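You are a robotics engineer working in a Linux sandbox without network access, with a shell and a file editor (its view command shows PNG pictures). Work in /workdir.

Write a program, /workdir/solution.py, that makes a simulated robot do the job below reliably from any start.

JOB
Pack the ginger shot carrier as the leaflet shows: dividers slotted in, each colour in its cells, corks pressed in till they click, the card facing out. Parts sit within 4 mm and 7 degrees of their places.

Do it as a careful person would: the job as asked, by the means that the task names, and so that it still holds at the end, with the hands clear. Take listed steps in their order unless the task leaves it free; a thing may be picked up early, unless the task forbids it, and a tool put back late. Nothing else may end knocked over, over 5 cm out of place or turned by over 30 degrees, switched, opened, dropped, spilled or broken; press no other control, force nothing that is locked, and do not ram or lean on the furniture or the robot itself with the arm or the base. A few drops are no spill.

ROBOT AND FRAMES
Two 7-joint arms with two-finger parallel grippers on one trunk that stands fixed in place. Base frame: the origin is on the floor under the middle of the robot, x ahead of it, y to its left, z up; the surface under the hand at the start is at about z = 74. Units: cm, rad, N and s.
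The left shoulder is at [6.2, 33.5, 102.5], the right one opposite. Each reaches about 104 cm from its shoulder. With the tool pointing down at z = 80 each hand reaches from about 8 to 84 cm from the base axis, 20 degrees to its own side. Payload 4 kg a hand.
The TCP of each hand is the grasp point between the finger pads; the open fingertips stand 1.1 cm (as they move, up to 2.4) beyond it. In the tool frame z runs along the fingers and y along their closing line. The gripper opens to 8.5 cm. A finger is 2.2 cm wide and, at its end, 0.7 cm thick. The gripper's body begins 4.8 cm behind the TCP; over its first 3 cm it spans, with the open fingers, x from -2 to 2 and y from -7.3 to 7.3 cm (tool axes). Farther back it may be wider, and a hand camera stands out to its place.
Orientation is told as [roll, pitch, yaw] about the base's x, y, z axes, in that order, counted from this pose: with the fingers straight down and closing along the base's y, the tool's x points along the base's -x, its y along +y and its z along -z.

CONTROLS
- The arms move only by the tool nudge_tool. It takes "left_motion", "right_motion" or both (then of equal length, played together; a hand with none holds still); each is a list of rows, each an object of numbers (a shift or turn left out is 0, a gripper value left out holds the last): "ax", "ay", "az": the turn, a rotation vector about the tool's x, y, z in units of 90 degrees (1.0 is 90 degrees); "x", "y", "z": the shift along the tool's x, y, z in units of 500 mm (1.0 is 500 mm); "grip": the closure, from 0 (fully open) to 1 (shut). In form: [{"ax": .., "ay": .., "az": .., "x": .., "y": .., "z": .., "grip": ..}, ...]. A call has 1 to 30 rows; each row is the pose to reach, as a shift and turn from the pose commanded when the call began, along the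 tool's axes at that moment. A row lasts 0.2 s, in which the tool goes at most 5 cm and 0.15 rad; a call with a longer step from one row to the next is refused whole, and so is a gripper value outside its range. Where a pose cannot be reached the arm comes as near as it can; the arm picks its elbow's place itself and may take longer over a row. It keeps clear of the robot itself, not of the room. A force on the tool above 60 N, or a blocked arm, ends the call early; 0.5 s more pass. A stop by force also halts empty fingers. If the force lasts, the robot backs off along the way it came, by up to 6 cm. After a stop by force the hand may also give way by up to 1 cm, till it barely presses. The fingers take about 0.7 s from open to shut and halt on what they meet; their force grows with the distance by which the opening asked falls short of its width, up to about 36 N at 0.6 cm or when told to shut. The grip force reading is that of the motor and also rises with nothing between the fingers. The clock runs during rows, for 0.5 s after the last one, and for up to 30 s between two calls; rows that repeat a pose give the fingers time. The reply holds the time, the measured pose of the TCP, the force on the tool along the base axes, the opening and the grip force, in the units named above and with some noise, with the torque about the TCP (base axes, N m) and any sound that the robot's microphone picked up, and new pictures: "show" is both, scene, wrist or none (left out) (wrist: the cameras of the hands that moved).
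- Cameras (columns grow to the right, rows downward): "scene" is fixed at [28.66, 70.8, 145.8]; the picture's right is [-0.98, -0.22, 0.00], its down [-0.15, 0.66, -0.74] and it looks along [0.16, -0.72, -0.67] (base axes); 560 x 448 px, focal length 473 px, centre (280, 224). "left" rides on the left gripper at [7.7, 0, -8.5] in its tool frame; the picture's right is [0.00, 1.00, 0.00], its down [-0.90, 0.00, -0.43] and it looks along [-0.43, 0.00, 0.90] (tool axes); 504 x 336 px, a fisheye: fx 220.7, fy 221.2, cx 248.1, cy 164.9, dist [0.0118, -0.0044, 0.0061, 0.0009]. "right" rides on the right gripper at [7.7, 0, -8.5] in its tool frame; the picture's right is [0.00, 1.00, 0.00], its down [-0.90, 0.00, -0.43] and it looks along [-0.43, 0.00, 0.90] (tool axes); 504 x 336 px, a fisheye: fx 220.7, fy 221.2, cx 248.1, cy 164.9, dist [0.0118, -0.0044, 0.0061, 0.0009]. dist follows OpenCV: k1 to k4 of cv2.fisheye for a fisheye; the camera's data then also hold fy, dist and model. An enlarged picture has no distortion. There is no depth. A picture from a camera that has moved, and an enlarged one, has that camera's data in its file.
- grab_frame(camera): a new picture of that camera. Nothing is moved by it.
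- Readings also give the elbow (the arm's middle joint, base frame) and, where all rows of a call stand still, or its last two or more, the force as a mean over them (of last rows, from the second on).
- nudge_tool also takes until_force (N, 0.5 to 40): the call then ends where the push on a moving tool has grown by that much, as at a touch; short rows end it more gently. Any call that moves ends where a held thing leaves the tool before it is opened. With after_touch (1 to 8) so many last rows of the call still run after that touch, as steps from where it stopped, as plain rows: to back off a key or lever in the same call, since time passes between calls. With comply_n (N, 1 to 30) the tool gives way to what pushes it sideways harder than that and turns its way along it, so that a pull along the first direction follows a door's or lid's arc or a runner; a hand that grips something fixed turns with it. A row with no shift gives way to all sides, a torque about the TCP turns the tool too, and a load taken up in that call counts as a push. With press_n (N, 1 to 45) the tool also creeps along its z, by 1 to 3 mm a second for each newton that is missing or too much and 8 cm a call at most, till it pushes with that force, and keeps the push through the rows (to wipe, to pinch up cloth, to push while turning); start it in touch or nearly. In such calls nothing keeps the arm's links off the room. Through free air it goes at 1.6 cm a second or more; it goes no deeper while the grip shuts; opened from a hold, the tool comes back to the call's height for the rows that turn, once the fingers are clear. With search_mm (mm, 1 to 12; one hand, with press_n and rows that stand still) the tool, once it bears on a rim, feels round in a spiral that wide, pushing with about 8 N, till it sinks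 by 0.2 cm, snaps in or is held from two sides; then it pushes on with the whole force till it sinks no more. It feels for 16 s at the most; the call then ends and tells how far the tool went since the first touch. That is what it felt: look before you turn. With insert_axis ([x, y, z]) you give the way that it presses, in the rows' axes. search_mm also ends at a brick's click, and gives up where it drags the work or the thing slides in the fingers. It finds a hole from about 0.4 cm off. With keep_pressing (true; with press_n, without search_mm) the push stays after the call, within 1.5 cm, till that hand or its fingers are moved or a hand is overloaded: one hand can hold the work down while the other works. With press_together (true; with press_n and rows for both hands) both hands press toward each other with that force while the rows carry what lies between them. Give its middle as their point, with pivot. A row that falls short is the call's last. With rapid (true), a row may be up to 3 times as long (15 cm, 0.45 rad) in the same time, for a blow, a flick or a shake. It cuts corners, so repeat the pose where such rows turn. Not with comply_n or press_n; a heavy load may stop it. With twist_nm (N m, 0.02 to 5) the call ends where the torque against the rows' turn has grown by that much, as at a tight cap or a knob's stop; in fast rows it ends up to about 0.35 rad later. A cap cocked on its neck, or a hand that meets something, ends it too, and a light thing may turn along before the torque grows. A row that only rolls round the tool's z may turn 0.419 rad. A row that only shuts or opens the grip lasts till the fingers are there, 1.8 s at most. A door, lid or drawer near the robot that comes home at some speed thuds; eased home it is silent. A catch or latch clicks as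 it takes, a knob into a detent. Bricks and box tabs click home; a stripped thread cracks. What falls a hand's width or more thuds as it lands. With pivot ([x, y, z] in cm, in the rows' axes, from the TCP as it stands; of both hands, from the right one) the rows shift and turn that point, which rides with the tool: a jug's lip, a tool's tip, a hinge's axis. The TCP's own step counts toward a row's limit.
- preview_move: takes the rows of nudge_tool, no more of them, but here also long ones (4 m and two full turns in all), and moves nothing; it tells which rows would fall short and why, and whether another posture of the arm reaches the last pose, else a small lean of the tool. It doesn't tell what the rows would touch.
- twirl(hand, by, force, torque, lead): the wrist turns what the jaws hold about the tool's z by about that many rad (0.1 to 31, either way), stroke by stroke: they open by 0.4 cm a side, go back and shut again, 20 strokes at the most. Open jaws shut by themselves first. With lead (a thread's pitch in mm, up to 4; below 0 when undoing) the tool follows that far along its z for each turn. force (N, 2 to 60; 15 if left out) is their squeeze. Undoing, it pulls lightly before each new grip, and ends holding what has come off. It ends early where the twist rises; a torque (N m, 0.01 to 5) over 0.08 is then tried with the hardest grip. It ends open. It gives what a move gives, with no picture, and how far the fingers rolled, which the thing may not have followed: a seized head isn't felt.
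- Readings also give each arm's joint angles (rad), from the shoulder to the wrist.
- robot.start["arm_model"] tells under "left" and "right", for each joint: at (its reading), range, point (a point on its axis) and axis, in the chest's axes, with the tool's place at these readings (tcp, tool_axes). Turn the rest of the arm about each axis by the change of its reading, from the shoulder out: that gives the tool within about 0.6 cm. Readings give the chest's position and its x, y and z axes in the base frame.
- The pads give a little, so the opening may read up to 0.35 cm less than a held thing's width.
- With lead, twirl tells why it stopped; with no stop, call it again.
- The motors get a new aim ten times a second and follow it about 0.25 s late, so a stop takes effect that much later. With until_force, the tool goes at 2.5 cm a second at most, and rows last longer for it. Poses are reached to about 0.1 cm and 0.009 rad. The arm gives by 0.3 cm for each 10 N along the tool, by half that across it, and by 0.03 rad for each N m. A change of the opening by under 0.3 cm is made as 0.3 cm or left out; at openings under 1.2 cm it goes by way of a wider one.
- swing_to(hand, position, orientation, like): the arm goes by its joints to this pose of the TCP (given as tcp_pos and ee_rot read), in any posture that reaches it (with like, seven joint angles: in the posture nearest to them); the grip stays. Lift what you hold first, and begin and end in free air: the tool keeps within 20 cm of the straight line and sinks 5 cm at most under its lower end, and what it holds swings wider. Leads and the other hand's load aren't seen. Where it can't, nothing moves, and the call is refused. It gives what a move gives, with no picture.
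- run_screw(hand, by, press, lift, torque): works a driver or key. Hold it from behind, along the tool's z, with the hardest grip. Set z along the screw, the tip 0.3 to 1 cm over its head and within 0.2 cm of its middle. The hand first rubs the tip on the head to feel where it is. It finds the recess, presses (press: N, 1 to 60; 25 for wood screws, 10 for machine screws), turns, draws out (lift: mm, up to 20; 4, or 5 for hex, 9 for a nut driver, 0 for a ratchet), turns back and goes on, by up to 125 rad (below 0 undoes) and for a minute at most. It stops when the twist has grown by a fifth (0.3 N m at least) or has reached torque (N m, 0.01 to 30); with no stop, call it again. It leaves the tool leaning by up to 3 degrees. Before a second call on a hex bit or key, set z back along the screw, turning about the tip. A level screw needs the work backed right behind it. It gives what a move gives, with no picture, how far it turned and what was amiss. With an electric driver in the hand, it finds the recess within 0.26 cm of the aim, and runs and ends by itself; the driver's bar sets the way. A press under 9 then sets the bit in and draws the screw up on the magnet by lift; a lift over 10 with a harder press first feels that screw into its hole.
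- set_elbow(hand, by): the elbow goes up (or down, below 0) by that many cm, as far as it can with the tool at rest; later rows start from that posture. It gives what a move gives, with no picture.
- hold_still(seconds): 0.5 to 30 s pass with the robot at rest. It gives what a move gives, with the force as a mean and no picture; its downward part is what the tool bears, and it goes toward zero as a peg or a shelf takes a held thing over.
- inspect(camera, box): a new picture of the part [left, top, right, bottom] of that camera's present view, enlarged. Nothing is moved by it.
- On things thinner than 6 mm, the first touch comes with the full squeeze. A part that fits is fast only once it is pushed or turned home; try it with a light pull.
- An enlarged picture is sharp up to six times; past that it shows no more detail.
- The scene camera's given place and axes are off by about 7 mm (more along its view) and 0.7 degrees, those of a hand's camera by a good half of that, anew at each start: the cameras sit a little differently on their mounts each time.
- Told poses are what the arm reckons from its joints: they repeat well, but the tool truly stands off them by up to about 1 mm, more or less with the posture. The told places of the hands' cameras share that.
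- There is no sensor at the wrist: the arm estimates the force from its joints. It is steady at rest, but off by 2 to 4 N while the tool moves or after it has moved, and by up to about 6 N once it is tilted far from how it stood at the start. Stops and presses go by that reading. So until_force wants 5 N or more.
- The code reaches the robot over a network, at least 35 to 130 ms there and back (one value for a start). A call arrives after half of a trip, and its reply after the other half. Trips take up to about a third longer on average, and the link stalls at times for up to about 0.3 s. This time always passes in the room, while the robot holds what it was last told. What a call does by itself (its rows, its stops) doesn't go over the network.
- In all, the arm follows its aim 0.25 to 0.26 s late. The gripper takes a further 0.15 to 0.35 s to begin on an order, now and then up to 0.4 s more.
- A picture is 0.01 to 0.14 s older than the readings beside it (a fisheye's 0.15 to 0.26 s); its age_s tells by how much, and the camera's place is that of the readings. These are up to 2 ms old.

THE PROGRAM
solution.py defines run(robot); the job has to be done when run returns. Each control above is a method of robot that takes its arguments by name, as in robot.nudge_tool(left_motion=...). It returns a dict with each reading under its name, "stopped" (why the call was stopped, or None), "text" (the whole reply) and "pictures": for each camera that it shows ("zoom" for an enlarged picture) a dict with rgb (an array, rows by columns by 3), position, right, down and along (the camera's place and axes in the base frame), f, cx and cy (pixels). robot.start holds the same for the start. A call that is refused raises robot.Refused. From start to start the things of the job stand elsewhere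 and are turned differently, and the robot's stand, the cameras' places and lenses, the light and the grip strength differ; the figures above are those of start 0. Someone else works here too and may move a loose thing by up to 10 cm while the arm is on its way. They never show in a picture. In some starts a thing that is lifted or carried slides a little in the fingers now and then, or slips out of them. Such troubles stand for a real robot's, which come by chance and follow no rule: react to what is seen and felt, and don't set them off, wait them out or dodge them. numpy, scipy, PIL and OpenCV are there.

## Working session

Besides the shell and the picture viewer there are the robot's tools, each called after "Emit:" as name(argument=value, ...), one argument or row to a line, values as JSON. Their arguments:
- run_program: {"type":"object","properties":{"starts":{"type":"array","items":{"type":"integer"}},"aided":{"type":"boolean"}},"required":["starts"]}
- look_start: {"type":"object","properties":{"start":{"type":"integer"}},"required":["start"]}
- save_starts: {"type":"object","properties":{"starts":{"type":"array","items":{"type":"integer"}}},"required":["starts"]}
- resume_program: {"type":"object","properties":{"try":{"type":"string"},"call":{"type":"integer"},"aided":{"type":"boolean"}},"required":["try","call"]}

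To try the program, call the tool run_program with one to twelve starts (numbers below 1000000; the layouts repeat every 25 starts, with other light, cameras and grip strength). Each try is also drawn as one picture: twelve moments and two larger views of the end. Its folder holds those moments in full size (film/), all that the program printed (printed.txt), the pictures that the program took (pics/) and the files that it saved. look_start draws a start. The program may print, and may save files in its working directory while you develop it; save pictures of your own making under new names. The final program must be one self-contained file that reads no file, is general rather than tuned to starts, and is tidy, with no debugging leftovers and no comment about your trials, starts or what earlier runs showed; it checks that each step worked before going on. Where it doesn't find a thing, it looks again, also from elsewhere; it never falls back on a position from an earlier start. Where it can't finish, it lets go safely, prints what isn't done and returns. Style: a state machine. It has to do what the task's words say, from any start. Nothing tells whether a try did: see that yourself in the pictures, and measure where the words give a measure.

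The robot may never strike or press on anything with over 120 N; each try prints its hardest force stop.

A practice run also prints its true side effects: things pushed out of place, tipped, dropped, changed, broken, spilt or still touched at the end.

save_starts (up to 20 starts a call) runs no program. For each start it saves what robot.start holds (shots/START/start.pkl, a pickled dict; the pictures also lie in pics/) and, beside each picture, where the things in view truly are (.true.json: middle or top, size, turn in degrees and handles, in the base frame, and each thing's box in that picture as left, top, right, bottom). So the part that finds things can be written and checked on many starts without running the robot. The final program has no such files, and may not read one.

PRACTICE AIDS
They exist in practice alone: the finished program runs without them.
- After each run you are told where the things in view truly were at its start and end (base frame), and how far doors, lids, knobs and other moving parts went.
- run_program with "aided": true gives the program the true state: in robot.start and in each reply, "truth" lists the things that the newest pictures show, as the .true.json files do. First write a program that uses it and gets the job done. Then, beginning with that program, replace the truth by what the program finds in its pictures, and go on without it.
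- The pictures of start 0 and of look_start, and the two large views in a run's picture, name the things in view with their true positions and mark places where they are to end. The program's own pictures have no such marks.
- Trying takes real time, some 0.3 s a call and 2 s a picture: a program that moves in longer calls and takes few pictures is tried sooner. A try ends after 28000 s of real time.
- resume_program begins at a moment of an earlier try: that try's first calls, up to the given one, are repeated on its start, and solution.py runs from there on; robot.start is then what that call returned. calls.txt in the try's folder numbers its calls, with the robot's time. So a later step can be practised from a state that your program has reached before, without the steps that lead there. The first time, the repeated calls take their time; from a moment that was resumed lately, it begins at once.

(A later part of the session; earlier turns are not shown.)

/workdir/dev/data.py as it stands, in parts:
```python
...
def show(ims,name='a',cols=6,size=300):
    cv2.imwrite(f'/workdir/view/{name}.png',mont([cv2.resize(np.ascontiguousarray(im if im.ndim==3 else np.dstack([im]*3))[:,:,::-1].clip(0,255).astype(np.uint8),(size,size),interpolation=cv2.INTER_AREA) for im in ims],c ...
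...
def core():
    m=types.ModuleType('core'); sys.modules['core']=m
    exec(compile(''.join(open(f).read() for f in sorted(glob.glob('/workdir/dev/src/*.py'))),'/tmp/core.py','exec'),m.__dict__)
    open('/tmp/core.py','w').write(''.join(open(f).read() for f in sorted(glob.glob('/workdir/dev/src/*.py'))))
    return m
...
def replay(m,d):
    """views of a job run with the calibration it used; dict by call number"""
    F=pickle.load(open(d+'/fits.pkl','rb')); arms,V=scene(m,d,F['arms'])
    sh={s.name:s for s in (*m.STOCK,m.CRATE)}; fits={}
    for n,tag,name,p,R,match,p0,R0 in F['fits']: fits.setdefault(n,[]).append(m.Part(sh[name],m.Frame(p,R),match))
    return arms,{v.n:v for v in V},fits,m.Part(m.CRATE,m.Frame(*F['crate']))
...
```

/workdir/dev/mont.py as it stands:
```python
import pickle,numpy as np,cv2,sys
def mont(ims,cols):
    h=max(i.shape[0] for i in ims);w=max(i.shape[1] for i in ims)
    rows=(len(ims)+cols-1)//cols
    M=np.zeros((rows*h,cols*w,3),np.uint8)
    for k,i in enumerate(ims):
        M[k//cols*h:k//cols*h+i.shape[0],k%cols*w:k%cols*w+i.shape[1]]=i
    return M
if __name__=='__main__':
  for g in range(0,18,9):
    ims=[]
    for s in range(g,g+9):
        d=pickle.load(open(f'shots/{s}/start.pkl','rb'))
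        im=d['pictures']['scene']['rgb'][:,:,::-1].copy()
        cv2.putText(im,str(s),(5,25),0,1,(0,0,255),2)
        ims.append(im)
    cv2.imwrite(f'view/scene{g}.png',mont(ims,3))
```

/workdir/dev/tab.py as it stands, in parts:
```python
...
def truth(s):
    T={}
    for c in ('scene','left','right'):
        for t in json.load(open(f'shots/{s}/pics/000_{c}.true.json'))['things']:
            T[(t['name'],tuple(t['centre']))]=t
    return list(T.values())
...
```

```bash
cd /workdir; cat dev/rec.py dev/trace.py dev/data.py dev/mock.py dev/res.py dev/L.sh dev/ed.py; ls runs dev
```

```text
# ================= DEV TAIL (never in the final program) =================
import pickle as _pickle, time as _time, traceback as _tb
_LOG=open('log.txt','w')
np.set_printoptions(precision=2,suppress=True,linewidth=200)
def dbg(*a): print(*a,file=_LOG,flush=True)
class Recorder:
    def __init__(s,robot):
        s._r=robot; s.Refused=robot.Refused; s.start=robot.start; s.calls=[]; s.tag=''; s.truth={}; s.n=0; s.clock=0
        s._keep('start',{},robot.start)
    def _keep(s,name,kw,r):
        c={k:v for k,v in r.items() if k!='pictures'}
        c['pictures']={k:{a:b for a,b in p.items() if a!='rgb'} for k,p in r.get('pictures',{}).items()}
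        s.calls.append((name,kw,c,s.tag)); s.clock=r.get('clock',s.clock)
        t=r.get('truth')
        if t is not None: s.seen=t['things'] if isinstance(t,dict) else t
    def __getattr__(s,name):
        f=getattr(s._r,name)
        def g(**kw):
            s.n+=1
            try: r=f(**kw)
            except s.Refused as e:
                s.calls.append((name,kw,{'refused':str(e)},s.tag)); dbg('  REFUSED',name,e); raise
            s._keep(name,kw,r)
            ex=[l for l in r['text'].splitlines() if not l.startswith(('left_','right_','chest','clock')) and 'joints allow' not in l] if name not in('inspect','grab_frame') else []
            if ex: dbg(f'  #{s.n} t{s.clock}',ex)
            return r
        return g
    def save(s): _pickle.dump(s.calls,open('calls.pkl','wb'))
def run(robot):
    rec=Recorder(robot)
    try: main(rec)
    except Exception: dbg(_tb.format_exc()); print(_tb.format_exc()[-600:])
    finally: rec.save()

# ---- dev tracing
def _truth_parts(T):
    out=[]
    for t in T or []:
        n=t['name']; sh={'shor':SHORT,'hand':HANDLE,'labe':CARD,'ging':GINGER,'turm':TURMERIC,'beet':BEETROOT,'cork':CORK}.get(n[:4])
        if sh is not None: out.append((sh,np.array(t['centre']),t['yaw'],t['tilt']))
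    return out
def _centre(p): return p.frame(np.vstack(p.shape.hulls)[:,2].max()/2*Z)
def _desc(p,R=None):
    s=f"{p.shape.name[:4]}{_centre(p)} T{np.degrees(p.frame.tilt):.1f} m{p.match:.2f}"
    T=_truth_parts(getattr(R,'seen',None))
    if T and p.shape in STOCK:
        t=min(T,key=lambda t:np.linalg.norm(t[1]-_centre(p)))
        s+=f" |err{_centre(p)-t[1]} T{t[3]}"+('' if t[0] is p.shape else ' IS '+t[0].name)
    return s
def _snap(P,R):
    import io,os
    class K(_pickle.Pickler):
        def persistent_id(s,o):
            if o is R: return ('robot',)
            if isinstance(o,Shape): return ('shape',o.name)
            if isinstance(o,type) and globals().get(o.__name__) is o: return ('cls',o.__name__)
            if isinstance(o,View): return ('none',)
            if isinstance(o,np.ndarray) and o.size>50000: return ('none',)
    f=P.__dict__.pop('find_crate',None); P._n=R.n
    with open(f'snap{R.n}.pkl','wb') as o: K(o).dump(P)
def _unsnap(b,R):
    import io,base64
    class U(_pickle.Unpickler):
        def persistent_load(s,p):
            if p[0]=='robot': return R
            if p[0]=='shape': return [v for v in globals().values() if isinstance(v,Shape) and v.name==p[1]][0]
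            if p[0]=='cls': return globals()[p[1]]
    return U(io.BytesIO(base64.b64decode(b))).load()
def main(R):
    global Packer
    FITS=[]
    def wrapm(cls,name,after):
        f=getattr(cls,name)
        def g(self,*a,**k):
            t=_time.process_time(); r=f(self,*a,**k); after(self,a,k,r,_time.process_time()-t); return r
        setattr(cls,name,g)
    def state(name):
        f=getattr(Packer,name)
        def g(self):
            if name=='choose': _snap(self,R)
            R.tag=name; t=_time.process_time(); r=f(self); dt=_time.process_time()-t
            x=''
            if name=='choose' and r is State.GRASP:
                p=self.plan; x=f"[{self.places.index(self.place)}] {p.arm.side} {_desc(p.part)} grasp{p.grasp.pose} o{p.grasp.opening:.1f} packs={p.packs} goal{p.goal.p} T{p.goal.tilt:.2f} yaw{p.goal_yaw:.2f}"
            if name=='study' and r is not State.STUDY: x=' '.join(f"{p.shape.name[:2]}({p.middle[0]:.0f},{p.middle[1]:.0f}|{p.match:.2f}"+(f" T{np.degrees(p.frame.tilt):.0f}" if p.frame.tilt>.02 else '')+')' for p in self.scene.loose)
            if name=='study' and r is State.STUDY: x=str(self.barren[-1])
            if name=='find_crate' and self.scene: x=f"{self.scene.crate.frame.p} {self.scene.crate.frame.yaw:.4f} m{self.scene.crate.match:.2f} off{self.arms[1].offset}"
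            dbg(f"== {name}->{r.name} #{R.n} t{R.clock:.0f} cpu{dt:.1f} {x}")
            if name=='check' and self.place and self.places.index(self.place)>=STOP_AT: return State.FINISH
            return r
        setattr(Packer,name,g)
    for s in State:
        if s is not State.DONE: state(s.name.lower())
    def on_refit(self,a,k,r,dt):
        if R.tag in('study','survey','search'): return
        FITS.append((a[1][0].n,R.tag,r.shape.name,r.frame.p,r.frame.R,r.match,a[0].frame.p,a[0].frame.R))
        dbg(f"   fit#{a[1][0].n} {_desc(r,R)} d{r.middle-a[0].middle} rot{turn_vector(r.frame.R@a[0].frame.R.T)*100}")
    wrapm(Scene,'refit',on_refit)
    def on_view(self,a,k,r,dt): self.n=R.n
    wrapm(View,'__init__',on_view)
    def on_move(self,a,k,r,dt):
        if R.tag in('insert','set_down','press') and ('until_force' in k or r): dbg(f"   move#{R.n} e{(self.pose-a[-1])*[1,1,1,100,100,100]} F{self.read('wrist_force')} M{self.read('moment')} o{self.opening} {r}")
        elif r: dbg(f"   move#{R.n} to{a[-1]} at{self.pose} q{self.joints} {r}")
    wrapm(Arm,'move',on_move)
    wrapm(Arm,'press',lambda s,a,k,r,dt: dbg(f"   press#{R.n} at{s.pose[:3]} F{s.read('wrist_force')} o{s.opening}"))
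    wrapm(Arm,'grip',lambda s,a,k,r,dt: dbg(f"   grip#{R.n} {a[0]:.2f} -> {s.opening} f{s.read('finger_force')}"))
    if RESUME:
        open('base.txt','w').write(BASE)
        P=_unsnap(RESUME,R); [a.__dict__.setdefault('clicked',False) for a in P.arms]; R.n=P._n; P.find_crate=lambda:State.CHOOSE
    else: P=Packer(R)
    try: P.run()
    finally:
        _pickle.dump(dict(fits=FITS,arms={a.side:(a.offset,a.mount_error.p,a.mount_error.R) for a in P.arms},crate=P.scene and (P.scene.crate.frame.p,P.scene.crate.frame.R)),open('fits.pkl','wb'))
import pickle,cv2,glob,numpy as np,sys,os
sys.path.insert(0,'/workdir/dev')
from mont import mont
def zooms(d): return sorted(glob.glob(d+'/pics/*_zoom.png'),key=lambda f:int(os.path.basename(f).split('_')[0]))
def joined(d):
    calls=pickle.load(open(d+'/calls.pkl','rb')); k=sum(c[0]=='inspect' for c in calls); fs=zooms(d); fs=fs[len(fs)-k:]
    if os.path.exists(d+'/base.txt'):
        b=open(d+'/base.txt').read().strip(); n=int(b.split('snap')[1][:-4]); c0,f0=joined('/workdir/'+os.path.dirname(b)); c0=c0[:n+1]
        calls=c0+calls[1:]; fs=f0[:sum(c[0]=='inspect' for c in c0)]+fs
    return calls,fs
def load(d):
    calls,fs=joined(d); state=dict(calls[0][2]); out=[]
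    for i,(name,kw,r,tag) in enumerate(calls):
        state={**state,**{k:v for k,v in r.items() if k!='pictures'}}
        if name=='inspect':
            p=dict(r['pictures']['zoom']); p['rgb']=cv2.imread(fs[len(out)])[:,:,::-1].copy()
            out.append(dict(pic=p,cam=kw['camera'],tag=tag,state=state,n=i))
    return calls,out
def show(ims,name='a',cols=6,size=300):
    cv2.imwrite(f'/workdir/view/{name}.png',mont([cv2.resize(np.ascontiguousarray(im if im.ndim==3 else np.dstack([im]*3))[:,:,::-1].clip(0,255).astype(np.uint8),(size,size),interpolation=cv2.INTER_AREA) for im in ims],cols))
import types
FLIP=False
def core():
    m=types.ModuleType('core'); sys.modules['core']=m
    exec(compile(''.join(open(f).read() for f in sorted(glob.glob('/workdir/dev/src/*.py'))),'/tmp/core.py','exec'),m.__dict__)
    open('/tmp/core.py','w').write(''.join(open(f).read() for f in sorted(glob.glob('/workdir/dev/src/*.py'))))
    return m
np.set_printoptions(precision=3,suppress=True,linewidth=170)
def start_of(d,calls):
    st=dict(calls[0][2]); st['pictures']={k:dict(v,rgb=np.zeros((336,504,3) if k!='scene' else (448,560,3),np.uint8)) for k,v in st['pictures'].items()}
    return st
def scene(m,d,cal={}):
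    calls,L=load(d); rd=start_of(d,calls)
    arms={h:m.Arm(None,h,rd) for h in('left','right')}; V=[]
    for h,(o,p,R) in cal.items(): arms[h].offset=o; arms[h].mount_error=m.Frame(p,R)
    for l in L:
        rd.update(l['state']); v=m.View(l['pic'],arms[l['cam']]); v.tag=l['tag']; v.rgb=l['pic']['rgb']; v.n=l['n']; v.truth=l['state'].get('truth'); V.append(v)
    return arms,V
def truth_parts(m,T):
    T=T['things'] if isinstance(T,dict) else T; out=[]
    for t in T:
        n=t['name']; sh={'shor':m.SHORT,'hand':m.HANDLE,'labe':m.CARD,'ging':m.GINGER,'turm':m.TURMERIC,'beet':m.BEETROOT,'cork':m.CORK}.get(n[:4])
        if sh is None: continue
        f=m.placed((0,0,0),np.radians(t['yaw']+90+(180 if FLIP and sh in m.BOTTLES else 0)),np.radians(t['tilt'])); f.p=np.array(t['centre'])-f.R[:,2]*np.vstack(sh.hulls)[:,2].max()/2
        out.append(m.Part(sh,f))
    return out
def overlay(m,v,parts,detail=True,crop=None,sc=2):
    im=cv2.resize(v.rgb,None,fx=sc,fy=sc,interpolation=cv2.INTER_CUBIC)
    for p in parts:
        for u in m.outline(p,v,[])[1]: cv2.circle(im,tuple(((u+.5)*sc).astype(int)),1,(0,0,255),-1)
    if crop is not None:
        c=(v.project(crop.middle)+.5)*sc; r=int(crop.radius*1.25*v.scale(crop.middle)*sc)
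        im=cv2.getRectSubPix(im,(2*r,2*r),tuple(map(float,c)))
    return im
def calibrated(m,d):
    arms,V=scene(m,d); T=truth_parts(m,pickle.load(open(d+'/truth.pkl','rb')))
    C=[t for t in T if t.shape is m.CARD][0].frame.p-[14.5,0,0]
    for h,a in arms.items():
        vs=[v for v in V if v.arm is a and v.tag!='close' and v.shows(C[None]+[0,0,4])[0]]
        c=m.Part(m.CRATE,m.placed(C)); sp=[2,2,1,1e-4,1e-4,.1]
        c=m.fit(c,vs,sp,1.5,calibrate=True); c=m.fit(c,vs,sp,.2,calibrate=True); a.offset=c.frame.p-C
    return arms,V,T,m.Part(m.CRATE,m.placed(C))
def replay(m,d):
    """views of a job run with the calibration it used; dict by call number"""
    F=pickle.load(open(d+'/fits.pkl','rb')); arms,V=scene(m,d,F['arms'])
    sh={s.name:s for s in (*m.STOCK,m.CRATE)}; fits={}
    for n,tag,name,p,R,match,p0,R0 in F['fits']: fits.setdefault(n,[]).append(m.Part(sh[name],m.Frame(p,R),match))
    return arms,{v.n:v for v in V},fits,m.Part(m.CRATE,m.Frame(*F['crate']))
def unsnap(m,f,R=None):
    class U(pickle.Unpickler):
        def persistent_load(s,p):
            if p[0]=='robot': return R
            if p[0]=='shape': return [v for v in vars(m).values() if isinstance(v,m.Shape) and v.name==p[1]][0]
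            if p[0]=='cls': return vars(m)[p[1]]
    return U(open(f,'rb')).load()
"""Kinematic dry run of the state machine on the 25 layouts, with vision replaced by the truth."""
import os; os.chdir('/workdir')
from data import *
import time,tab,traceback
from dataclasses import replace
m=core()
class Mock:
    class Refused(Exception): pass
    def __init__(s,start):
        s.start=start; s.rd={k:v for k,v in start.items()}; s.t=0; s.short=0; s.swings=0
        chest=m.Frame(start['chest position'],np.array(start['chest axes']).T)
        s.ch={h:m.Chain(start['arm_model'][h],chest) for h in('left','right')}
        s.q={h:np.array(start[h+'_joint angles']) for h in s.ch}
        s.f={h:m.tool_frame(np.r_[start[h+'_tcp_pos'],start[h+'_ee_rot']]) for h in s.ch}
    def out(s,h,text='',stopped=None):
        p=m.tool_pose(s.f[h]); s.rd.update({h+'_tcp_pos':p[:3],h+'_ee_rot':p[3:],h+'_joint angles':s.q[h],'text':text,'stopped':stopped}); return dict(s.rd)
    def nudge_tool(s,**k):
        h='left' if 'left_motion' in k else 'right'; f0=s.f[h]; s.t+=.5
        assert len(k[h+'_motion'])<=30
        for r in k[h+'_motion']:
            f=f0@m.Frame(50*np.array([r['x'],r['y'],r['z']]),m.turn(np.pi/2*np.array([r['ax'],r['ay'],r['az']])))
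            assert np.linalg.norm(f.p-s.f[h].p)<5 and np.linalg.norm(m.turn_vector(f.R@s.f[h].R.T))<.15
            q=s.ch[h].track(s.q[h],f,0); s.t+=.2
            if q is None: s.short+=1; return s.out(h,'out of reach')
            s.q[h],s.f[h]=q,f
            if 'grip' in r: s.rd[h+'_opening']=(1-r['grip'])*8.5 if r['grip']<1 else s.P.plan.grasp.width
        return s.out(h,'heard: snap')
    def swing_to(s,hand,position,orientation,like):
        f=m.tool_frame(np.r_[position,orientation]); q=np.array(like); f0=s.ch[hand].forward(q)[0]
        for p in m.steps(m.tool_pose(f0,orientation[2]),np.r_[position,orientation]): q=s.ch[hand].track(q,m.tool_frame(p))
        s.t+=np.abs(q-s.q[hand]).max()*3; s.swings+=1
        s.q[hand],s.f[hand]=q,f; return s.out(hand)
class V:
    def __init__(s,arm): s.tool=arm.frame
m.Arm.look=lambda s,t,r:V(s)
def dry(n,verbose=False):
    st=pickle.load(open(f'shots/{n}/start.pkl','rb')); R=Mock(st); T=truth_parts(m,tab.truth(n))
    rng=np.random.default_rng(n)
    for t in T: t.match=1
    C=[t for t in T if t.shape is m.CARD][0].frame.p-[14.5,0,0]
    m.find_crate=lambda v,h:m.Part(m.CRATE,m.placed(C)); m.fit=lambda p,*a,**k:replace(p,match=1)
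    def fl(s,v): lp,ly=pickle.load(open('dev/leaflets.pkl','rb')).get(n,([25,3,-.6],0)); s.leaflet=m.Part(m.LEAFLET,m.placed(C+lp,ly)); s.loose=T
    m.Scene.find_leaflet=fl; m.Scene.drop_absent=lambda s,v:None; m.Scene.take_stock=lambda s,v,b=():None
    P=R.P=m.Packer(R); log=[]; ch=P.choose; go=P.go
    def choose():
        t=time.process_time(); r=ch(); dt=time.process_time()-t
        if r is m.State.GRASP:
            p=P.plan; log.append(f"{p.arm.side[0].upper() if p.packs else '('+p.arm.side[0]}{p.part.shape.name[:2]}"+(f"p{p.grasp.pose[4]:.1f}" if abs(p.grasp.pose[4])>.01 else '')+('' if p.packs else ')')+(f"[{dt:.0f}s]" if dt>5 else ''))
            if verbose: print(log[-1],p.part.middle,p.grasp.pose,p.goal.p,p.goal_yaw,p.arm.joints)
        elif P.place: log.append('FAIL '+P.place.shape.name)
        return r
    P.choose=choose
    try: P.run()
    except Exception: print(traceback.format_exc()[-900:])
    print(n,f't{R.t:.0f} short{R.short} swings{R.swings}',' '.join(log),flush=True)
    return P
m.print=lambda *a:None
if __name__=='__main__':
    for n in sys.argv[1:]: dry(int(n),len(sys.argv)==2)
"""res.py run... : one line per run: state counts, retries, end errors from the last truth"""
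import sys,re,collections,glob
for d in sys.argv[1:]:
  for d in sorted(glob.glob('/workdir/runs/'+d+'*')):
    L=open(d+'/log.txt').read().splitlines(); c=collections.Counter(); notes=[]; k=None; moves=0
    for l in L:
        m=re.match(r'== (\w+)->(\w+) #(\d+) t(\d+) cpu([\d.]+) ?(.*)',l)
        if l.startswith('   move#') and ' e[' in l: moves+=1
        if 'REFUSED' in l or 'out of reach' in l or 'thud' in l or 'Traceback' in l: notes.append(l.strip()[:60])
        if not m: continue
        a,b,n=m[1],m[2],m[3]; c[a]+=1; t=m[4]
        if a=='choose' and b=='GRASP': k=re.match(r'\[(\d+)\]',m[6])[1]
        if a=='insert' and moves>(3 if int(k)<3 else 2 if int(k)<9 else 1): notes.append(f'retry[{k}]x{moves}#{n}')
        if (b in('SEARCH','PUT_BACK') or (b=='SURVEY' and a!='find_crate') or (a=='grasp' and b=='CHOOSE')): notes.append(f'{a}>{b}[{k}]#{n}')
        if float(m[5])>25: notes.append(f'cpu{m[5]}:{a}')
        moves=0
    print(d.split('/')[-1],f"t{t} study{c['study']} set{c['set_down']} search{c['search']}",open(d+'/printed.txt').read().strip().replace('\n','|')[-150:],'::',' '.join(notes)[:700])
#!/bin/bash
cut -c1-${W:-150} /workdir/runs/$1/log.txt | sed "s/stopped in row.*force on the tool.*/STOP/; s/hand out of reach.*/OOR/" | grep -v "^  #.*STOP"
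def sub(f,a,b,n=1):
    f='/workdir/dev/src/'+f if '/' not in f else f
    s=open(f).read(); assert a in s,(f,a); open(f,'w').write(s.replace(a,b,n))
def between(f,a,b,new):
    f='/workdir/dev/src/'+f
    s=open(f).read(); i=s.index(a); j=s.index(b,i+1) if b else len(s); open(f,'w').write(s[:i]+new+s[j:])
dev:
L.sh
base0.py
build.sh
collect.py
crate0.py
crate1.py
data.py
ed.py
fit0.py
geo.py
he0.npy
heL.npy
heR.npy
leaf.py
leaflets.pkl
meas.py
meas2.py
meas3.py
mm.py
mock.py
mont.py
ov.py
rec.py
recal.py
rect.py
res.py
slides.py
src
stock.py
t1.py
t2.py
t3.py
t4.py
t5.py
tab.py
trace.py
why.py
whysnap.py

runs:
002_start1
004_start7
005_start0
006_start0
007_start0
008_start0
009_start0
010_start0
011_start1
011_start11
011_start12
011_start14
011_start17
011_start2
011_start3
011_start8
012_start12
013_start12
014_start0
014_start16
014_start19
014_start5
015_start17
015_start3
016_start12
016_start17
017_start12
017_start16
017_start20
017_start24
018_start12
018_start20
019_start16
019_start22
019_start4
020_start4
021_start1
021_start10
021_start18
021_start23
021_start5
021_start6
021_start8
021_start9
022_start23
```

```bash
cd /workdir; python3 dev/res.py 021; grep -n "PUT_BACK" runs/021_start5/log.txt; W=230 dev/L.sh 021_start5 | grep -B12 -A14 "carry->PUT_BACK" | head -80
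```

```text
021_start1 t689 study2 set2 search0 The carrier is packed. :: 
021_start10 t678 study16 set1 search2 |The short divider slipped out of the fingers.|Not packed: turmeric bottle, beetroot bottle, beetroot bottle, cork, cork, cork, cork, cork, cork, card :: set_down>SEARCH[6]#265 study>SURVEY[6]#271 study>SURVEY[6]#302 study>SURVEY[6]#374 choose>SURVEY[6]#406
021_start18 t787 study4 set4 search1 The carrier is packed. :: grasp>SEARCH[9]#312
021_start23 t325 study7 set0 search1 le divider, ginger bottle, ginger bottle, turmeric bottle, turmeric bottle, beetroot bottle, beetroot bottle, cork, cork, cork, cork, cork, cork, card :: study>SURVEY[2]#164 study>SURVEY[2]#195 study>SURVEY[2]#223 choose>SURVEY[2]#255
021_start5 t978 study11 set6 search3 The carrier is packed. :: carry>PUT_BACK[13]#412 put_back>SEARCH[13]#420 carry>PUT_BACK[13]#442 put_back>SEARCH[13]#450 grasp>SEARCH[13]#469
021_start6 t407 study5 set0 search0 Not packed: turmeric bottle, beetroot bottle, beetroot bottle, cork, cork, cork, cork, cork, cork, card :: choose>SURVEY[5]#242 choose>SURVEY[5]#274
021_start8 t502 study9 set1 search2 The short divider slipped out of the fingers.|Not packed: turmeric bottle, beetroot bottle, beetroot bottle, cork, cork, cork, cork, cork, cork, card :: set_down>SEARCH[6]#264 study>SURVEY[6]#272 study>SURVEY[6]#304 study>SURVEY[6]#329 choose>SURVEY[6]#361
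021_start9 t758 study7 set2 search3 The carrier is packed. :: grasp>SEARCH[8]#269 set_down>SEARCH[8]#298 set_down>SEARCH[8]#327
278:== carry->PUT_BACK #412 t654 cpu0.1 
289:== carry->PUT_BACK #442 t701 cpu0.1 
   grip#401 0.00 -> 0.0 f23.8
   move#403 e[ 0.    0.04  0.55  0.   -0.1   0.  ] F[ 0.1 -0.9  0.8] M[0.37 0.31 0.04] o0.0 STOP
  #404 t640.2 ['heard: snap']
   press#404 at[45.61 -3.73 88.66] F[-3.4 -4.2 31.3] o0.0
== press->CHECK #405 t642 cpu0.0 
   fit#406 cork[45.62 -3.9  85.  ] T0.2 m0.87 |err[0.02 0.   0.1 ] T0 d[0.08 0.02 0.1 ] rot[ 0.06  0.32 -0.08]
== check->CHOOSE #406 t642 cpu0.0 
== choose->GRASP #406 t642 cpu1.6 [13] right cork[ 61.55 -50.13  75.37] T180.0 m0.85 grasp[ 60.32 -50.13  76.68   0.    -0.79   0.  ] o4.4 packs=False goal[ 50.86 -38.95  76.44] T1.57 yaw-5.76
   fit#408 cork[ 61.61 -50.11  75.37] T180.0 m0.82 |err[ 0.01 -0.01  0.07] T180 d[ 0.06  0.02 -0.  ] rot[ 0.   -0.   -1.38]
   fit#410 cork[ 61.58 -50.14  75.37] T180.0 m0.83 |err[-0.02 -0.04  0.07] T180 d[-0.02 -0.02  0.  ] rot[-0.   -0.    0.44]
   grip#412 0.00 -> 2.75 f32.3
== grasp->CARRY #412 t654 cpu0.1 
== carry->PUT_BACK #412 t654 cpu0.1 
   grip#419 3.68 -> 3.71 f0.1
== put_back->SEARCH #420 t666 cpu0.0 
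== search->STUDY #427 t676 cpu0.1 
== study->STUDY #435 t687 cpu4.0 [ 61.54 -50.25  74.64]
== study->CHOOSE #435 t687 cpu0.0 ca(63,-4|0.69) co(70,-24|0.85 T90) co(62,-50|0.84 T180)
== choose->GRASP #435 t687 cpu1.4 [13] right cork[ 61.51 -50.23  75.42] T180.0 m0.84 grasp[ 60.27 -50.23  76.68   0.    -0.79  -0.  ] o4.4 packs=False goal[ 50.86 -38.95  76.44] T1.57 yaw-5.76
   fit#438 cork[ 61.45 -50.22  75.42] T180.0 m0.81 |err[-0.05 -0.02  0.12] T180 d[-0.06  0.01 -0.  ] rot[-0.    0.   -2.16]
   fit#440 cork[ 61.5  -50.21  75.42] T180.0 m0.77 |err[-0.   -0.01  0.12] T180 d[ 0.05  0.01 -0.  ] rot[-0.   -0.    1.28]
   grip#442 0.00 -> 2.75 f32.7
== grasp->CARRY #442 t701 cpu0.1 
== carry->PUT_BACK #442 t701 cpu0.1 
   grip#449 3.68 -> 3.71 f0.0
== put_back->SEARCH #450 t713 cpu0.0 
== search->STUDY #457 t722 cpu0.1 
== study->STUDY #465 t733 cpu3.8 [ 61.49 -50.24  74.64]
== study->CHOOSE #465 t733 cpu0.0 ca(63,-4|0.69) co(70,-24|0.85 T90) co(61,-50|0.81 T180)
== choose->GRASP #465 t733 cpu1.7 [13] right cork[ 61.49 -50.25  75.41] T180.0 m0.81 grasp[ 60.26 -50.25  76.68   0.    -0.79  -0.  ] o4.4 packs=False goal[ 50.09 -41.8   76.44] T1.57 yaw-1.05
   fit#468 cork[ 62.12 -49.91  75.41] T180.0 m0.10 |err[-4.48  0.29  0.11] T180 d[ 0.62  0.35 -0.  ] rot[ 0.    0.   -0.05]
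== grasp->SEARCH #469 t742 cpu0.1 
== search->STUDY #476 t751 cpu0.1 
== study->STUDY #484 t763 cpu3.7 [ 66.6  -50.19  74.72]
== study->CHOOSE #484 t763 cpu0.0 ca(63,-4|0.69) co(70,-24|0.85 T90) co(67,-50|0.86 T180)
== choose->GRASP #484 t763 cpu1.7 [13] right cork[ 66.61 -50.21  75.4 ] T180.0 m0.86 grasp[ 65.37 -50.21  76.68   0.    -0.79  -0.  ] o4.4 packs=False goal[ 50.09 -38.18  76.44] T1.57 yaw-5.24
   fit#487 cork[ 66.59 -50.17  75.39] T180.0 m0.81 |err[-0.01  0.03  0.09] T180 d[-0.02  0.04 -0.  ] rot[ 0.   -0.   -2.05]
   fit#489 cork[ 66.51 -50.18  75.38] T180.0 m0.71 |err[-0.09  0.02  0.08] T180 d[-0.08 -0.01 -0.01] rot[0.   0.   1.67]
```

```bash
cd /workdir; W=230 dev/L.sh 021_start23 | tail -50; ls runs/021_start23 runs/021_start23/film
```

```text
   fit#92 shor[48.05  3.42 84.03] T0.1 m0.80 |err[ 0.15  0.02 -0.27] T1 d[ 0.02  0.01 -0.05] rot[-0.4   0.88 -0.23]
   fit#92 crat[48.04  6.   77.6 ] T0.0 m0.68 d[ 0.01  0.02 -0.04] rot[-0.    0.   -0.18]
   move#94 e[-0.01 -0.03 -0.02  0.    0.    0.  ] F[ 1.  -0.2  0.6] M[0.04 0.2  0.09] o0.48 None
   fit#95 shor[47.99  3.39 82.6 ] T0.6 m0.79 |err[ 0.09 -0.01 -0.3 ] T1 d[-0.03  0.   -0.08] rot[-0.43  1.91 -0.19]
   move#97 e[ 0.    0.01 -0.02  0.    0.2   0.  ] F[-0.5 -0.6  0.3] M[ 0.05 -0.03  0.01] o0.48 None
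   move#98 e[ 0.03  0.01  0.25  0.2  -0.7   0.  ] F[ 0.2 -1.   5. ] M[0.29 0.39 0.08] o0.48 None
   grip#99 1.40 -> 1.39 f0.0
== insert->CHECK #100 t134 cpu0.3 
   fit#102 shor[47.92  3.38 78.6 ] T0.4 m0.61 |err[ 0.02 -0.12 -0.1 ] T0 d[-0.03 -0.02  0.06] rot[ 0.28  0.71 -0.9 ]
== check->CHOOSE #106 t142 cpu0.1 
== choose->GRASP #106 t142 cpu0.0 [1] left shor[52.98 38.92 77.94] T0.0 m0.66 grasp[52.98 38.92 81.28  0.    0.    1.57] o2.1 packs=True goal[48.04  8.55 75.44] T0.00 yaw0.00
   fit#108 shor[53.1  38.89 77.94] T0.0 m0.72 |err[ 0.1  -0.11 -0.16] T0 d[ 0.12 -0.02 -0.  ] rot[-0.    0.    0.39]
   fit#110 shor[53.12 38.93 77.94] T0.0 m0.65 |err[ 0.12 -0.07 -0.16] T0 d[ 0.02  0.04 -0.  ] rot[-0.    0.01  0.33]
   grip#112 0.00 -> 0.53 f31.8
== grasp->CARRY #112 t152 cpu0.1 
== carry->INSERT #114 t157 cpu0.0 
   fit#115 shor[48.01  8.55 84.67] T0.4 m0.81 |err[ 0.01 -0.05 -0.23] T1 d[ 0.01 -0.02 -0.06] rot[ 0.74  0.55 -0.13]
   fit#115 crat[47.97  5.9  77.63] T0.0 m0.77 d[-0.07 -0.1  -0.01] rot[ 0.   -0.   -0.17]
   fit#128 shor[47.95  8.48 84.11] T0.2 m0.81 |err[-0.05 -0.02 -0.19] T0 d[ 0.   -0.01 -0.01] rot[ 0.67  0.38 -0.16]
   fit#128 crat[47.97  5.88 77.65] T0.0 m0.73 d[ 0.   -0.02  0.01] rot[-0.    0.   -0.09]
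   fit#136 shor[47.96  8.42 83.99] T0.2 m0.80 |err[-0.04 -0.08 -0.21] T0 d[ 0.01 -0.01 -0.04] rot[ 0.73  0.25 -0.16]
   fit#136 crat[47.97  5.9  77.64] T0.0 m0.71 d[-0.    0.02 -0.  ] rot[-0.   -0.   -0.03]
   move#138 e[ 0.    0.06 -0.05  0.2  -0.1   0.1 ] F[1.3 0.4 0.9] M[-0.06  0.19  0.18] o0.48 None
   fit#139 shor[47.94  8.48 82.6 ] T0.1 m0.78 |err[-0.06 -0.02 -0.2 ] T0 d[-0.01 -0.02 -0.03] rot[ 0.63  0.76 -0.14]
   move#141 e[ 0.01 -0.01  0.   -0.2   0.    0.  ] F[ 0.2 -0.6  0.8] M[0.11 0.04 0.09] o0.48 None
   move#142 e[ 0.06 -0.01  0.26  0.    0.2   0.  ] F[ 0.5 -0.9  1.4] M[0.17 0.22 0.03] o0.48 STOP
   grip#143 1.40 -> 1.39 f0.1
== insert->CHECK #144 t195 cpu0.5 
   fit#146 shor[48.01  8.46 78.57] T0.3 m0.67 |err[ 0.01 -0.14 -0.13] T0 d[0.02 0.01 0.03] rot[ 0.13  0.54 -0.95]
== check->CHOOSE #150 t202 cpu0.1 
== choose->GRASP #150 t202 cpu0.0 [2] left hand[62.02 31.91 81.06] T0.0 m0.62 grasp[62.02 30.41 87.53  0.    0.    1.57] o2.1 packs=True goal[47.97  5.9  75.44] T0.00 yaw1.57
   fit#152 hand[62.11 31.97 81.07] T0.0 m0.70 |err[ 0.11 -0.03 -0.13] T0 d[0.08 0.06 0.  ] rot[-0.01  0.02  0.23]
   fit#154 hand[62.12 31.96 81.07] T0.0 m0.69 |err[ 0.12 -0.04 -0.13] T0 d[ 0.01 -0.02 -0.  ] rot[0.   0.01 0.26]
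   grip#156 0.00 -> 0.48 f30.8
== grasp->CARRY #156 t211 cpu0.1 
  #158 t213.2 ['stopped in row 1 (left hand): the held thing left the tool; the commanded pose is now the measured one']
   move#158 to[ 62.11  30.45 105.8    0.     0.     1.57] at[62.12 30.45 98.14 -0.   -0.    1.56] q[ 0.06  0.65  0.04  1.14 -0.02  1.35  1.55] stopped in row 1 (left hand): the held thing left the tool; the commanded pose is now t
== search->STUDY #164 t220 cpu0.1 
== study->SURVEY #164 t220 cpu0.2 ca(62,6|0.58) tu(30,12|0.66) tu(38,-34|0.61) gi(37,29|0.52) gi(31,-31|0.69) be(37,3|0.57) be(51,-33|0.64) co(54,-22|0.92) co(38,-9|0.84) co(34,-24|0.82) co(48,-16|0.90) co(66,-27|0.73) co(73,-34|0
== survey->STUDY #195 t245 cpu1.0 
== study->SURVEY #195 t245 cpu0.3 ca(62,6|0.60) tu(30,12|0.68) tu(38,-34|0.63) gi(37,29|0.54) gi(31,-31|0.69) be(37,3|0.62) be(51,-33|0.63) co(54,-22|0.91) co(38,-9|0.86) co(34,-24|0.84) co(48,-16|0.93) co(66,-27|0.71) co(72,-34|0
== survey->STUDY #223 t268 cpu1.1 
== study->SURVEY #223 t268 cpu0.3 ca(62,6|0.67) tu(30,12|0.68) tu(38,-34|0.63) gi(37,29|0.60) gi(31,-31|0.69) be(37,3|0.72) be(51,-33|0.63) co(54,-22|0.90) co(38,-9|0.77) co(34,-24|0.78) co(48,-16|0.86) co(66,-27|0.61) co(72,-34|0
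== survey->STUDY #254 t296 cpu0.9 
== study->CHOOSE #254 t296 cpu0.2 ca(62,6|0.68) tu(30,12|0.64) tu(38,-34|0.67) gi(37,29|0.43) gi(31,-31|0.69) be(37,3|0.56) be(51,-33|0.63) co(54,-22|0.93) co(38,-9|0.89) co(34,-24|0.86) co(48,-16|0.86) co(66,-27|0.55) co(73,-34|0
== choose->SURVEY #255 t299 cpu0.0 
== survey->STUDY #286 t323 cpu1.0 
== study->CHOOSE #286 t323 cpu0.2 ca(62,6|0.62) tu(30,12|0.70) tu(38,-34|0.62) gi(37,29|0.53) gi(31,-31|0.69) be(37,3|0.64) be(51,-33|0.62) co(54,-22|0.92) co(38,-9|0.87) co(34,-24|0.82) co(48,-16|0.92) co(66,-27|0.74) co(72,-34|0
== choose->FINISH #287 t325 cpu0.0 
== finish->DONE #287 t325 cpu0.0 
runs/021_start23:
calls.pkl
calls.txt
film
film.png
fits.pkl
log.txt
pics
printed.txt
snap106.pkl
snap150.pkl
snap254.pkl
snap286.pkl
snap77.pkl
solution.py

runs/021_start23/film:
00_0s.png
01_16s.png
02_41s.png
03_60s.png
04_78s.png
05_107s.png
06_129s.png
07_162s.png
08_192s.png
09_224s.png
10_280s.png
11_325s.png
```

View /workdir/runs/021_start23/film.png

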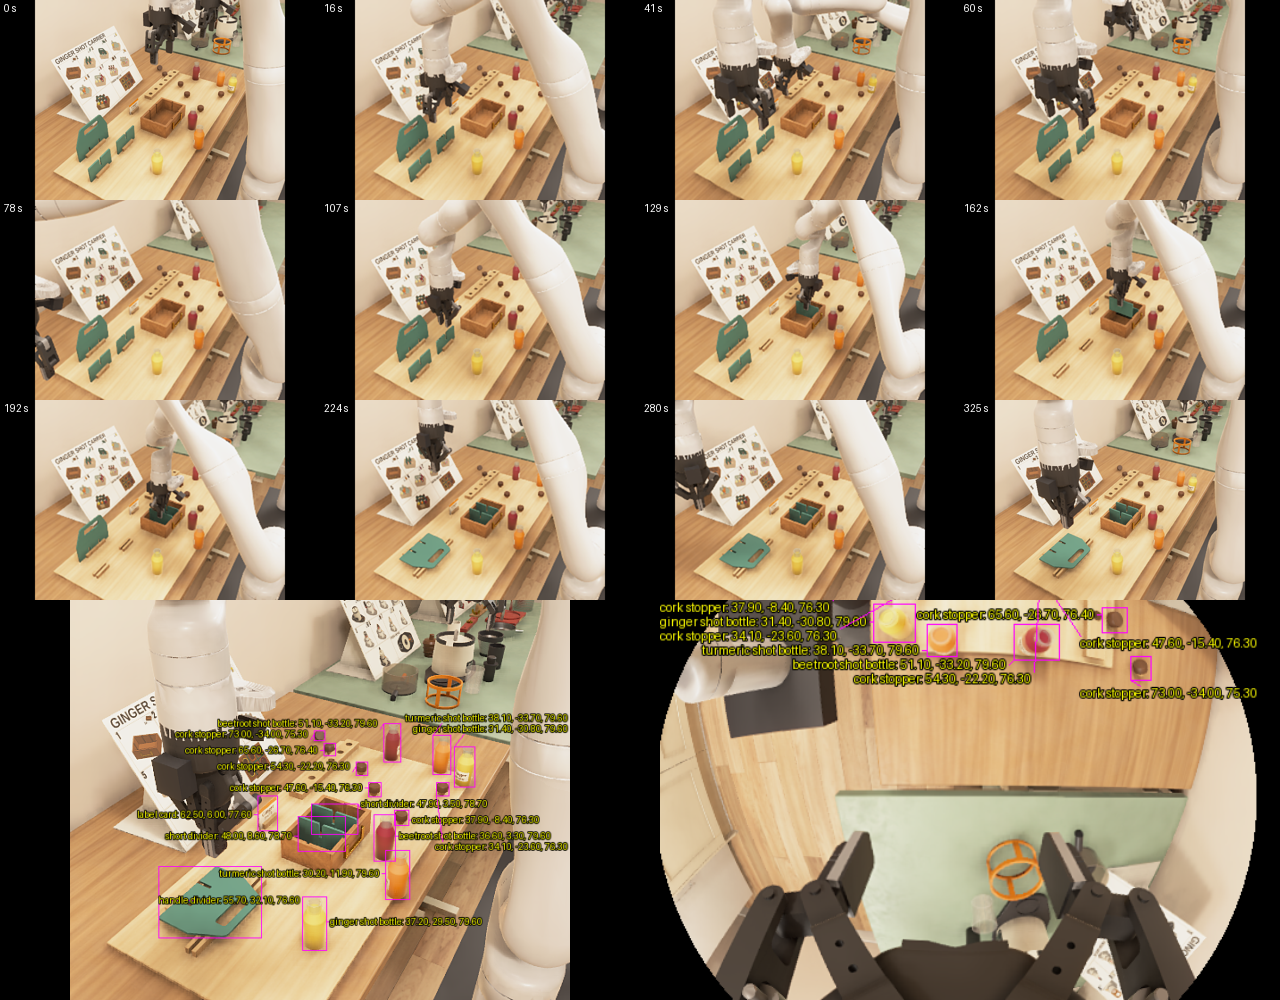

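```bash
cd /workdir/dev; cat > /tmp/s.py <<'E'
from data import *
m=core()
arms,V,fits,crate=replay(m,'/workdir/runs/021_start23')
vs=[v for n,v in V.items() if 158<n<=164]
print([v.n for v in vs])
show([v.rgb for v in vs],'a',3,500)
for t in vs[-1].truth['things'] if isinstance(vs[-1].truth,dict) else vs[-1].truth:
    if 'hand' in t['name']: print(t)
E
PYTHONPATH=. python3 /tmp/s.py
```

```text
Traceback (most recent call last):
  File "/tmp/s.py", line 1, in <module>
    from data import *
  File "/workdir/dev/data.py", line 1, in <module>
    import pickle,cv2,glob,numpy as np,sys,os
ModuleNotFoundError: No module named 'cv2'
```

```bash
cd /workdir/dev; echo $PYTHONPATH; cat > P <<'E'
#!/bin/bash
cd /workdir/dev; PYTHONPATH=$PYTHONPATH:/workdir/dev python3 "$@"
E
chmod +x P; ./P /tmp/s.py
```

```text
[160, 162, 164]
{'name': 'handle divider', 'centre': [55.7, 32.1, 76.6], 'size': [15.5, 0.5, 12.5], 'yaw': -90.0, 'tilt': 90, 'foot_top_z': [76.4, 76.9]}
```

View /workdir/view/a.png

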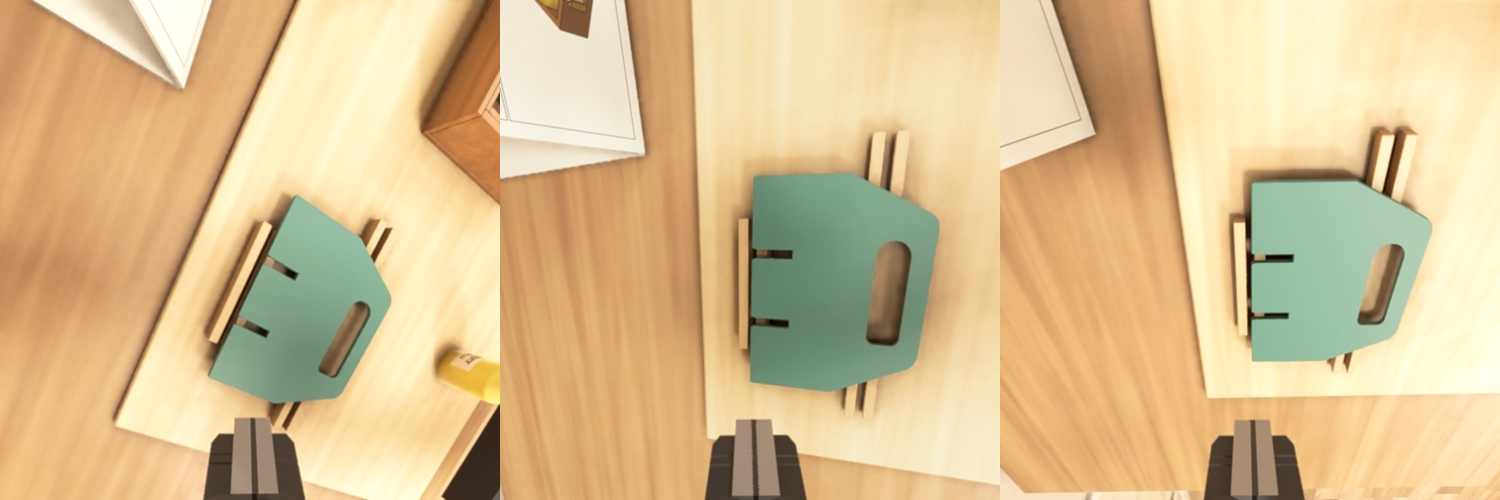

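```bash
cd /workdir; grep -h "fit#.* crat" runs/02[01]*/log.txt runs/019*/log.txt | sed 's/.* m\([0-9.]*\) .*/\1/' | sort -n | awk '{a[NR]=$1} END{print NR,a[1],a[2],a[3],a[int(NR*.05)],a[int(NR*.5)],a[NR]}'; grep -h "find_crate->" runs/0[12]*/log.txt | sed 's/.* m\([0-9.]*\) .*/\1/' | sort -n | tr '\n' ' '; echo; python3 - <<'E'
import re,glob
b=[];c=[]
for f in glob.glob('/workdir/runs/02[01]*/log.txt')+glob.glob('/workdir/runs/019*/log.txt'):
    k=-1;st=''
    for l in open(f):
        m=re.match(r'== choose->GRASP.*?\[(\d+)\]',l)
        if m:k=int(m[1])
        if l.startswith('=='): st=l.split()[1]
        m=re.match(r'\s+fit#\d+ (ging|turm|beet)\[.*? m([\d.]+)',l)
        if m and 9<=k<15 and st=='carry->INSERT': b.append(float(m[2]))
print(sorted(b)[:10],len(b))
E
```

```text
182 0.60 0.61 0.61 0.63 0.73 0.84
0.73 0.74 0.76 0.78 0.79 0.81 0.82 0.82 0.83 0.83 0.85 0.85 0.85 0.85 0.85 0.86 0.86 0.88 0.89 
[0.11, 0.12, 0.13, 0.13, 0.14, 0.14, 0.14, 0.15, 0.15, 0.16] 347
```

```bash
cd /workdir; python3 - <<'E'
import re,glob,numpy as np
b=[]
for f in glob.glob('/workdir/runs/02[01]*/log.txt')+glob.glob('/workdir/runs/019*/log.txt'):
    k=-1;st=''
    for l in open(f):
        m=re.match(r'== choose->GRASP.*?\[(\d+)\]',l)
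        if m:k=int(m[1])
        if l.startswith('=='): st=l.split()[1]
        m=re.match(r'\s+fit#(\d+) (ging|turm|beet)\[.*? m([\d.]+) \|err\[(.*?)\].* d\[(.*?)\]',l)
        if m and 9<=k<15 and st=='carry->INSERT': b.append((float(m[3]),*map(float,m[4].split()),*map(float,m[5].split()),k,f[14:25],m[1],m[2]))
b.sort()
print(np.percentile([x[0] for x in b],[0,5,25,50,75,100]))
for x in b[:40:3]: print(x)
E
W=200 dev/L.sh 021_start1 | grep -A22 "choose->GRASP.*\[11\]" | tail -18
```

```text
[0.11 0.18 0.22 0.26 0.48 0.75]
(0.11, -1.73, -4.68, -0.13, -0.17, -0.25, 0.0, 13, '019_start4/', '1861', 'beet')
(0.13, -1.38, -4.39, -0.13, 0.08, -0.25, -0.0, 13, '019_start4/', '1814', 'beet')
(0.14, -1.57, -4.5, -0.13, -0.0, -0.06, 0.0, 13, '019_start4/', '1864', 'beet')
(0.16, -1.62, -4.52, -0.13, -0.15, -0.38, 0.0, 13, '019_start4/', '1796', 'beet')
(0.17, -1.79, -4.41, -0.13, -0.23, -0.08, 0.0, 13, '019_start4/', '1836', 'beet')
(0.17, -1.35, -4.5, -0.13, 0.11, -0.36, -0.0, 13, '019_start4/', '1803', 'beet')
(0.18, -1.76, -2.78, -0.13, -0.1, -0.05, 0.0, 13, '019_start4/', '1431', 'beet')
(0.18, -1.61, -4.51, -0.13, -0.05, -0.18, 0.0, 13, '019_start4/', '1824', 'beet')
(0.18, -1.46, -4.33, -0.13, -0.1, -0.5, 0.0, 13, '019_start4/', '1752', 'beet')
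(0.18, -1.33, -4.54, -0.13, 0.13, -0.4, -0.0, 13, '019_start4/', '1812', 'beet')
(0.19, -1.86, -2.25, -0.13, -0.3, -0.01, 0.0, 13, '019_start4/', '1333', 'beet')
(0.19, -1.57, -3.55, -0.13, -0.4, -0.12, 0.0, 13, '019_start4/', '1563', 'beet')
(0.19, -1.38, -4.24, -0.13, -0.01, -0.4, -0.0, 13, '019_start4/', '1759', 'beet')
(0.19, -1.18, -1.84, -0.13, 0.18, -0.31, -0.0, 13, '019_start4/', '868', 'beet')
== carry->INSERT #356 t534 cpu0.1 
   fit#357 cork[50.45 -4.05 87.91] T0.2 m0.77 |err[-0.05 -0.05 -0.19] T1 d[ 0.01 -0.    0.02] rot[ 0.09 -0.92  0.  ]
   fit#357 turm[50.61 -3.91 80.08] T0.0 m0.68 |err[ 0.01 -0.01 -0.12] T0 d[-0.02 -0.03  0.01] rot[-0.01 -0.01 -0.  ]
   fit#359 cork[50.57 -3.9  87.45] T0.2 m0.80 |err[-0.03 -0.1  -0.15] T1 d[ 0.01 -0.01  0.02] rot[ 0.09 -0.88 -0.  ]
   fit#359 turm[50.61 -3.91 80.08] T0.0 m0.65 |err[ 0.01 -0.01 -0.12] T0 d[-0.02 -0.03  0.01] rot[-0.01 -0.01 -0.  ]
   move#360 e[0.01 0.   0.14 0.   0.2  0.  ] F[ 0.6 -1.4  5.3] M[ 0.   -0.03 -0.16] o2.77 None
   grip#361 3.68 -> 3.72 f0.1
== insert->PRESS #362 t541 cpu0.2 
   grip#363 0.00 -> 0.0 f27.3
   move#365 e[0.03 0.02 0.57 0.   0.2  0.  ] F[-0.4  0.5 -0.6] M[-0.13 -0.01  0.07] o0.0 STOP
  #366 t548.2 ['heard: snap']
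   press#366 at[50.72 -3.73 88.58] F[-7.1 -3.4 29.1] o0.0
== press->CHECK #367 t550 cpu0.0 
   fit#368 cork[50.71 -3.86 84.83] T0.2 m0.83 |err[ 0.01 -0.06 -0.07] T0 d[0.11 0.04 0.06] rot[-0.14 -0.33  0.01]
== check->CHOOSE #368 t550 cpu0.0 
== choose->GRASP #368 t550 cpu0.2 [12] right cork[ 44.77 -32.87  76.21] T0.0 m0.95 grasp[ 44.77 -32.87  78.55   0.     0.    -3.14] o4.4 packs=True goal[45.43 -4.01 83.47] T0.00 yaw0.00
   fit#370 cork[ 44.81 -32.89  76.21] T0.0 m0.79 |err[ 0.01  0.01 -0.09] T0 d[ 0.04 -0.02 -0.  ] rot[ 0.   -0.    1.28]
   fit#372 cork[ 44.85 -32.91  76.2 ] T0.0 m0.83 |err[ 0.05 -0.01 -0.1 ] T0 d[ 0.03 -0.02 -0.  ] rot[ 0.   -0.01  0.05]
```

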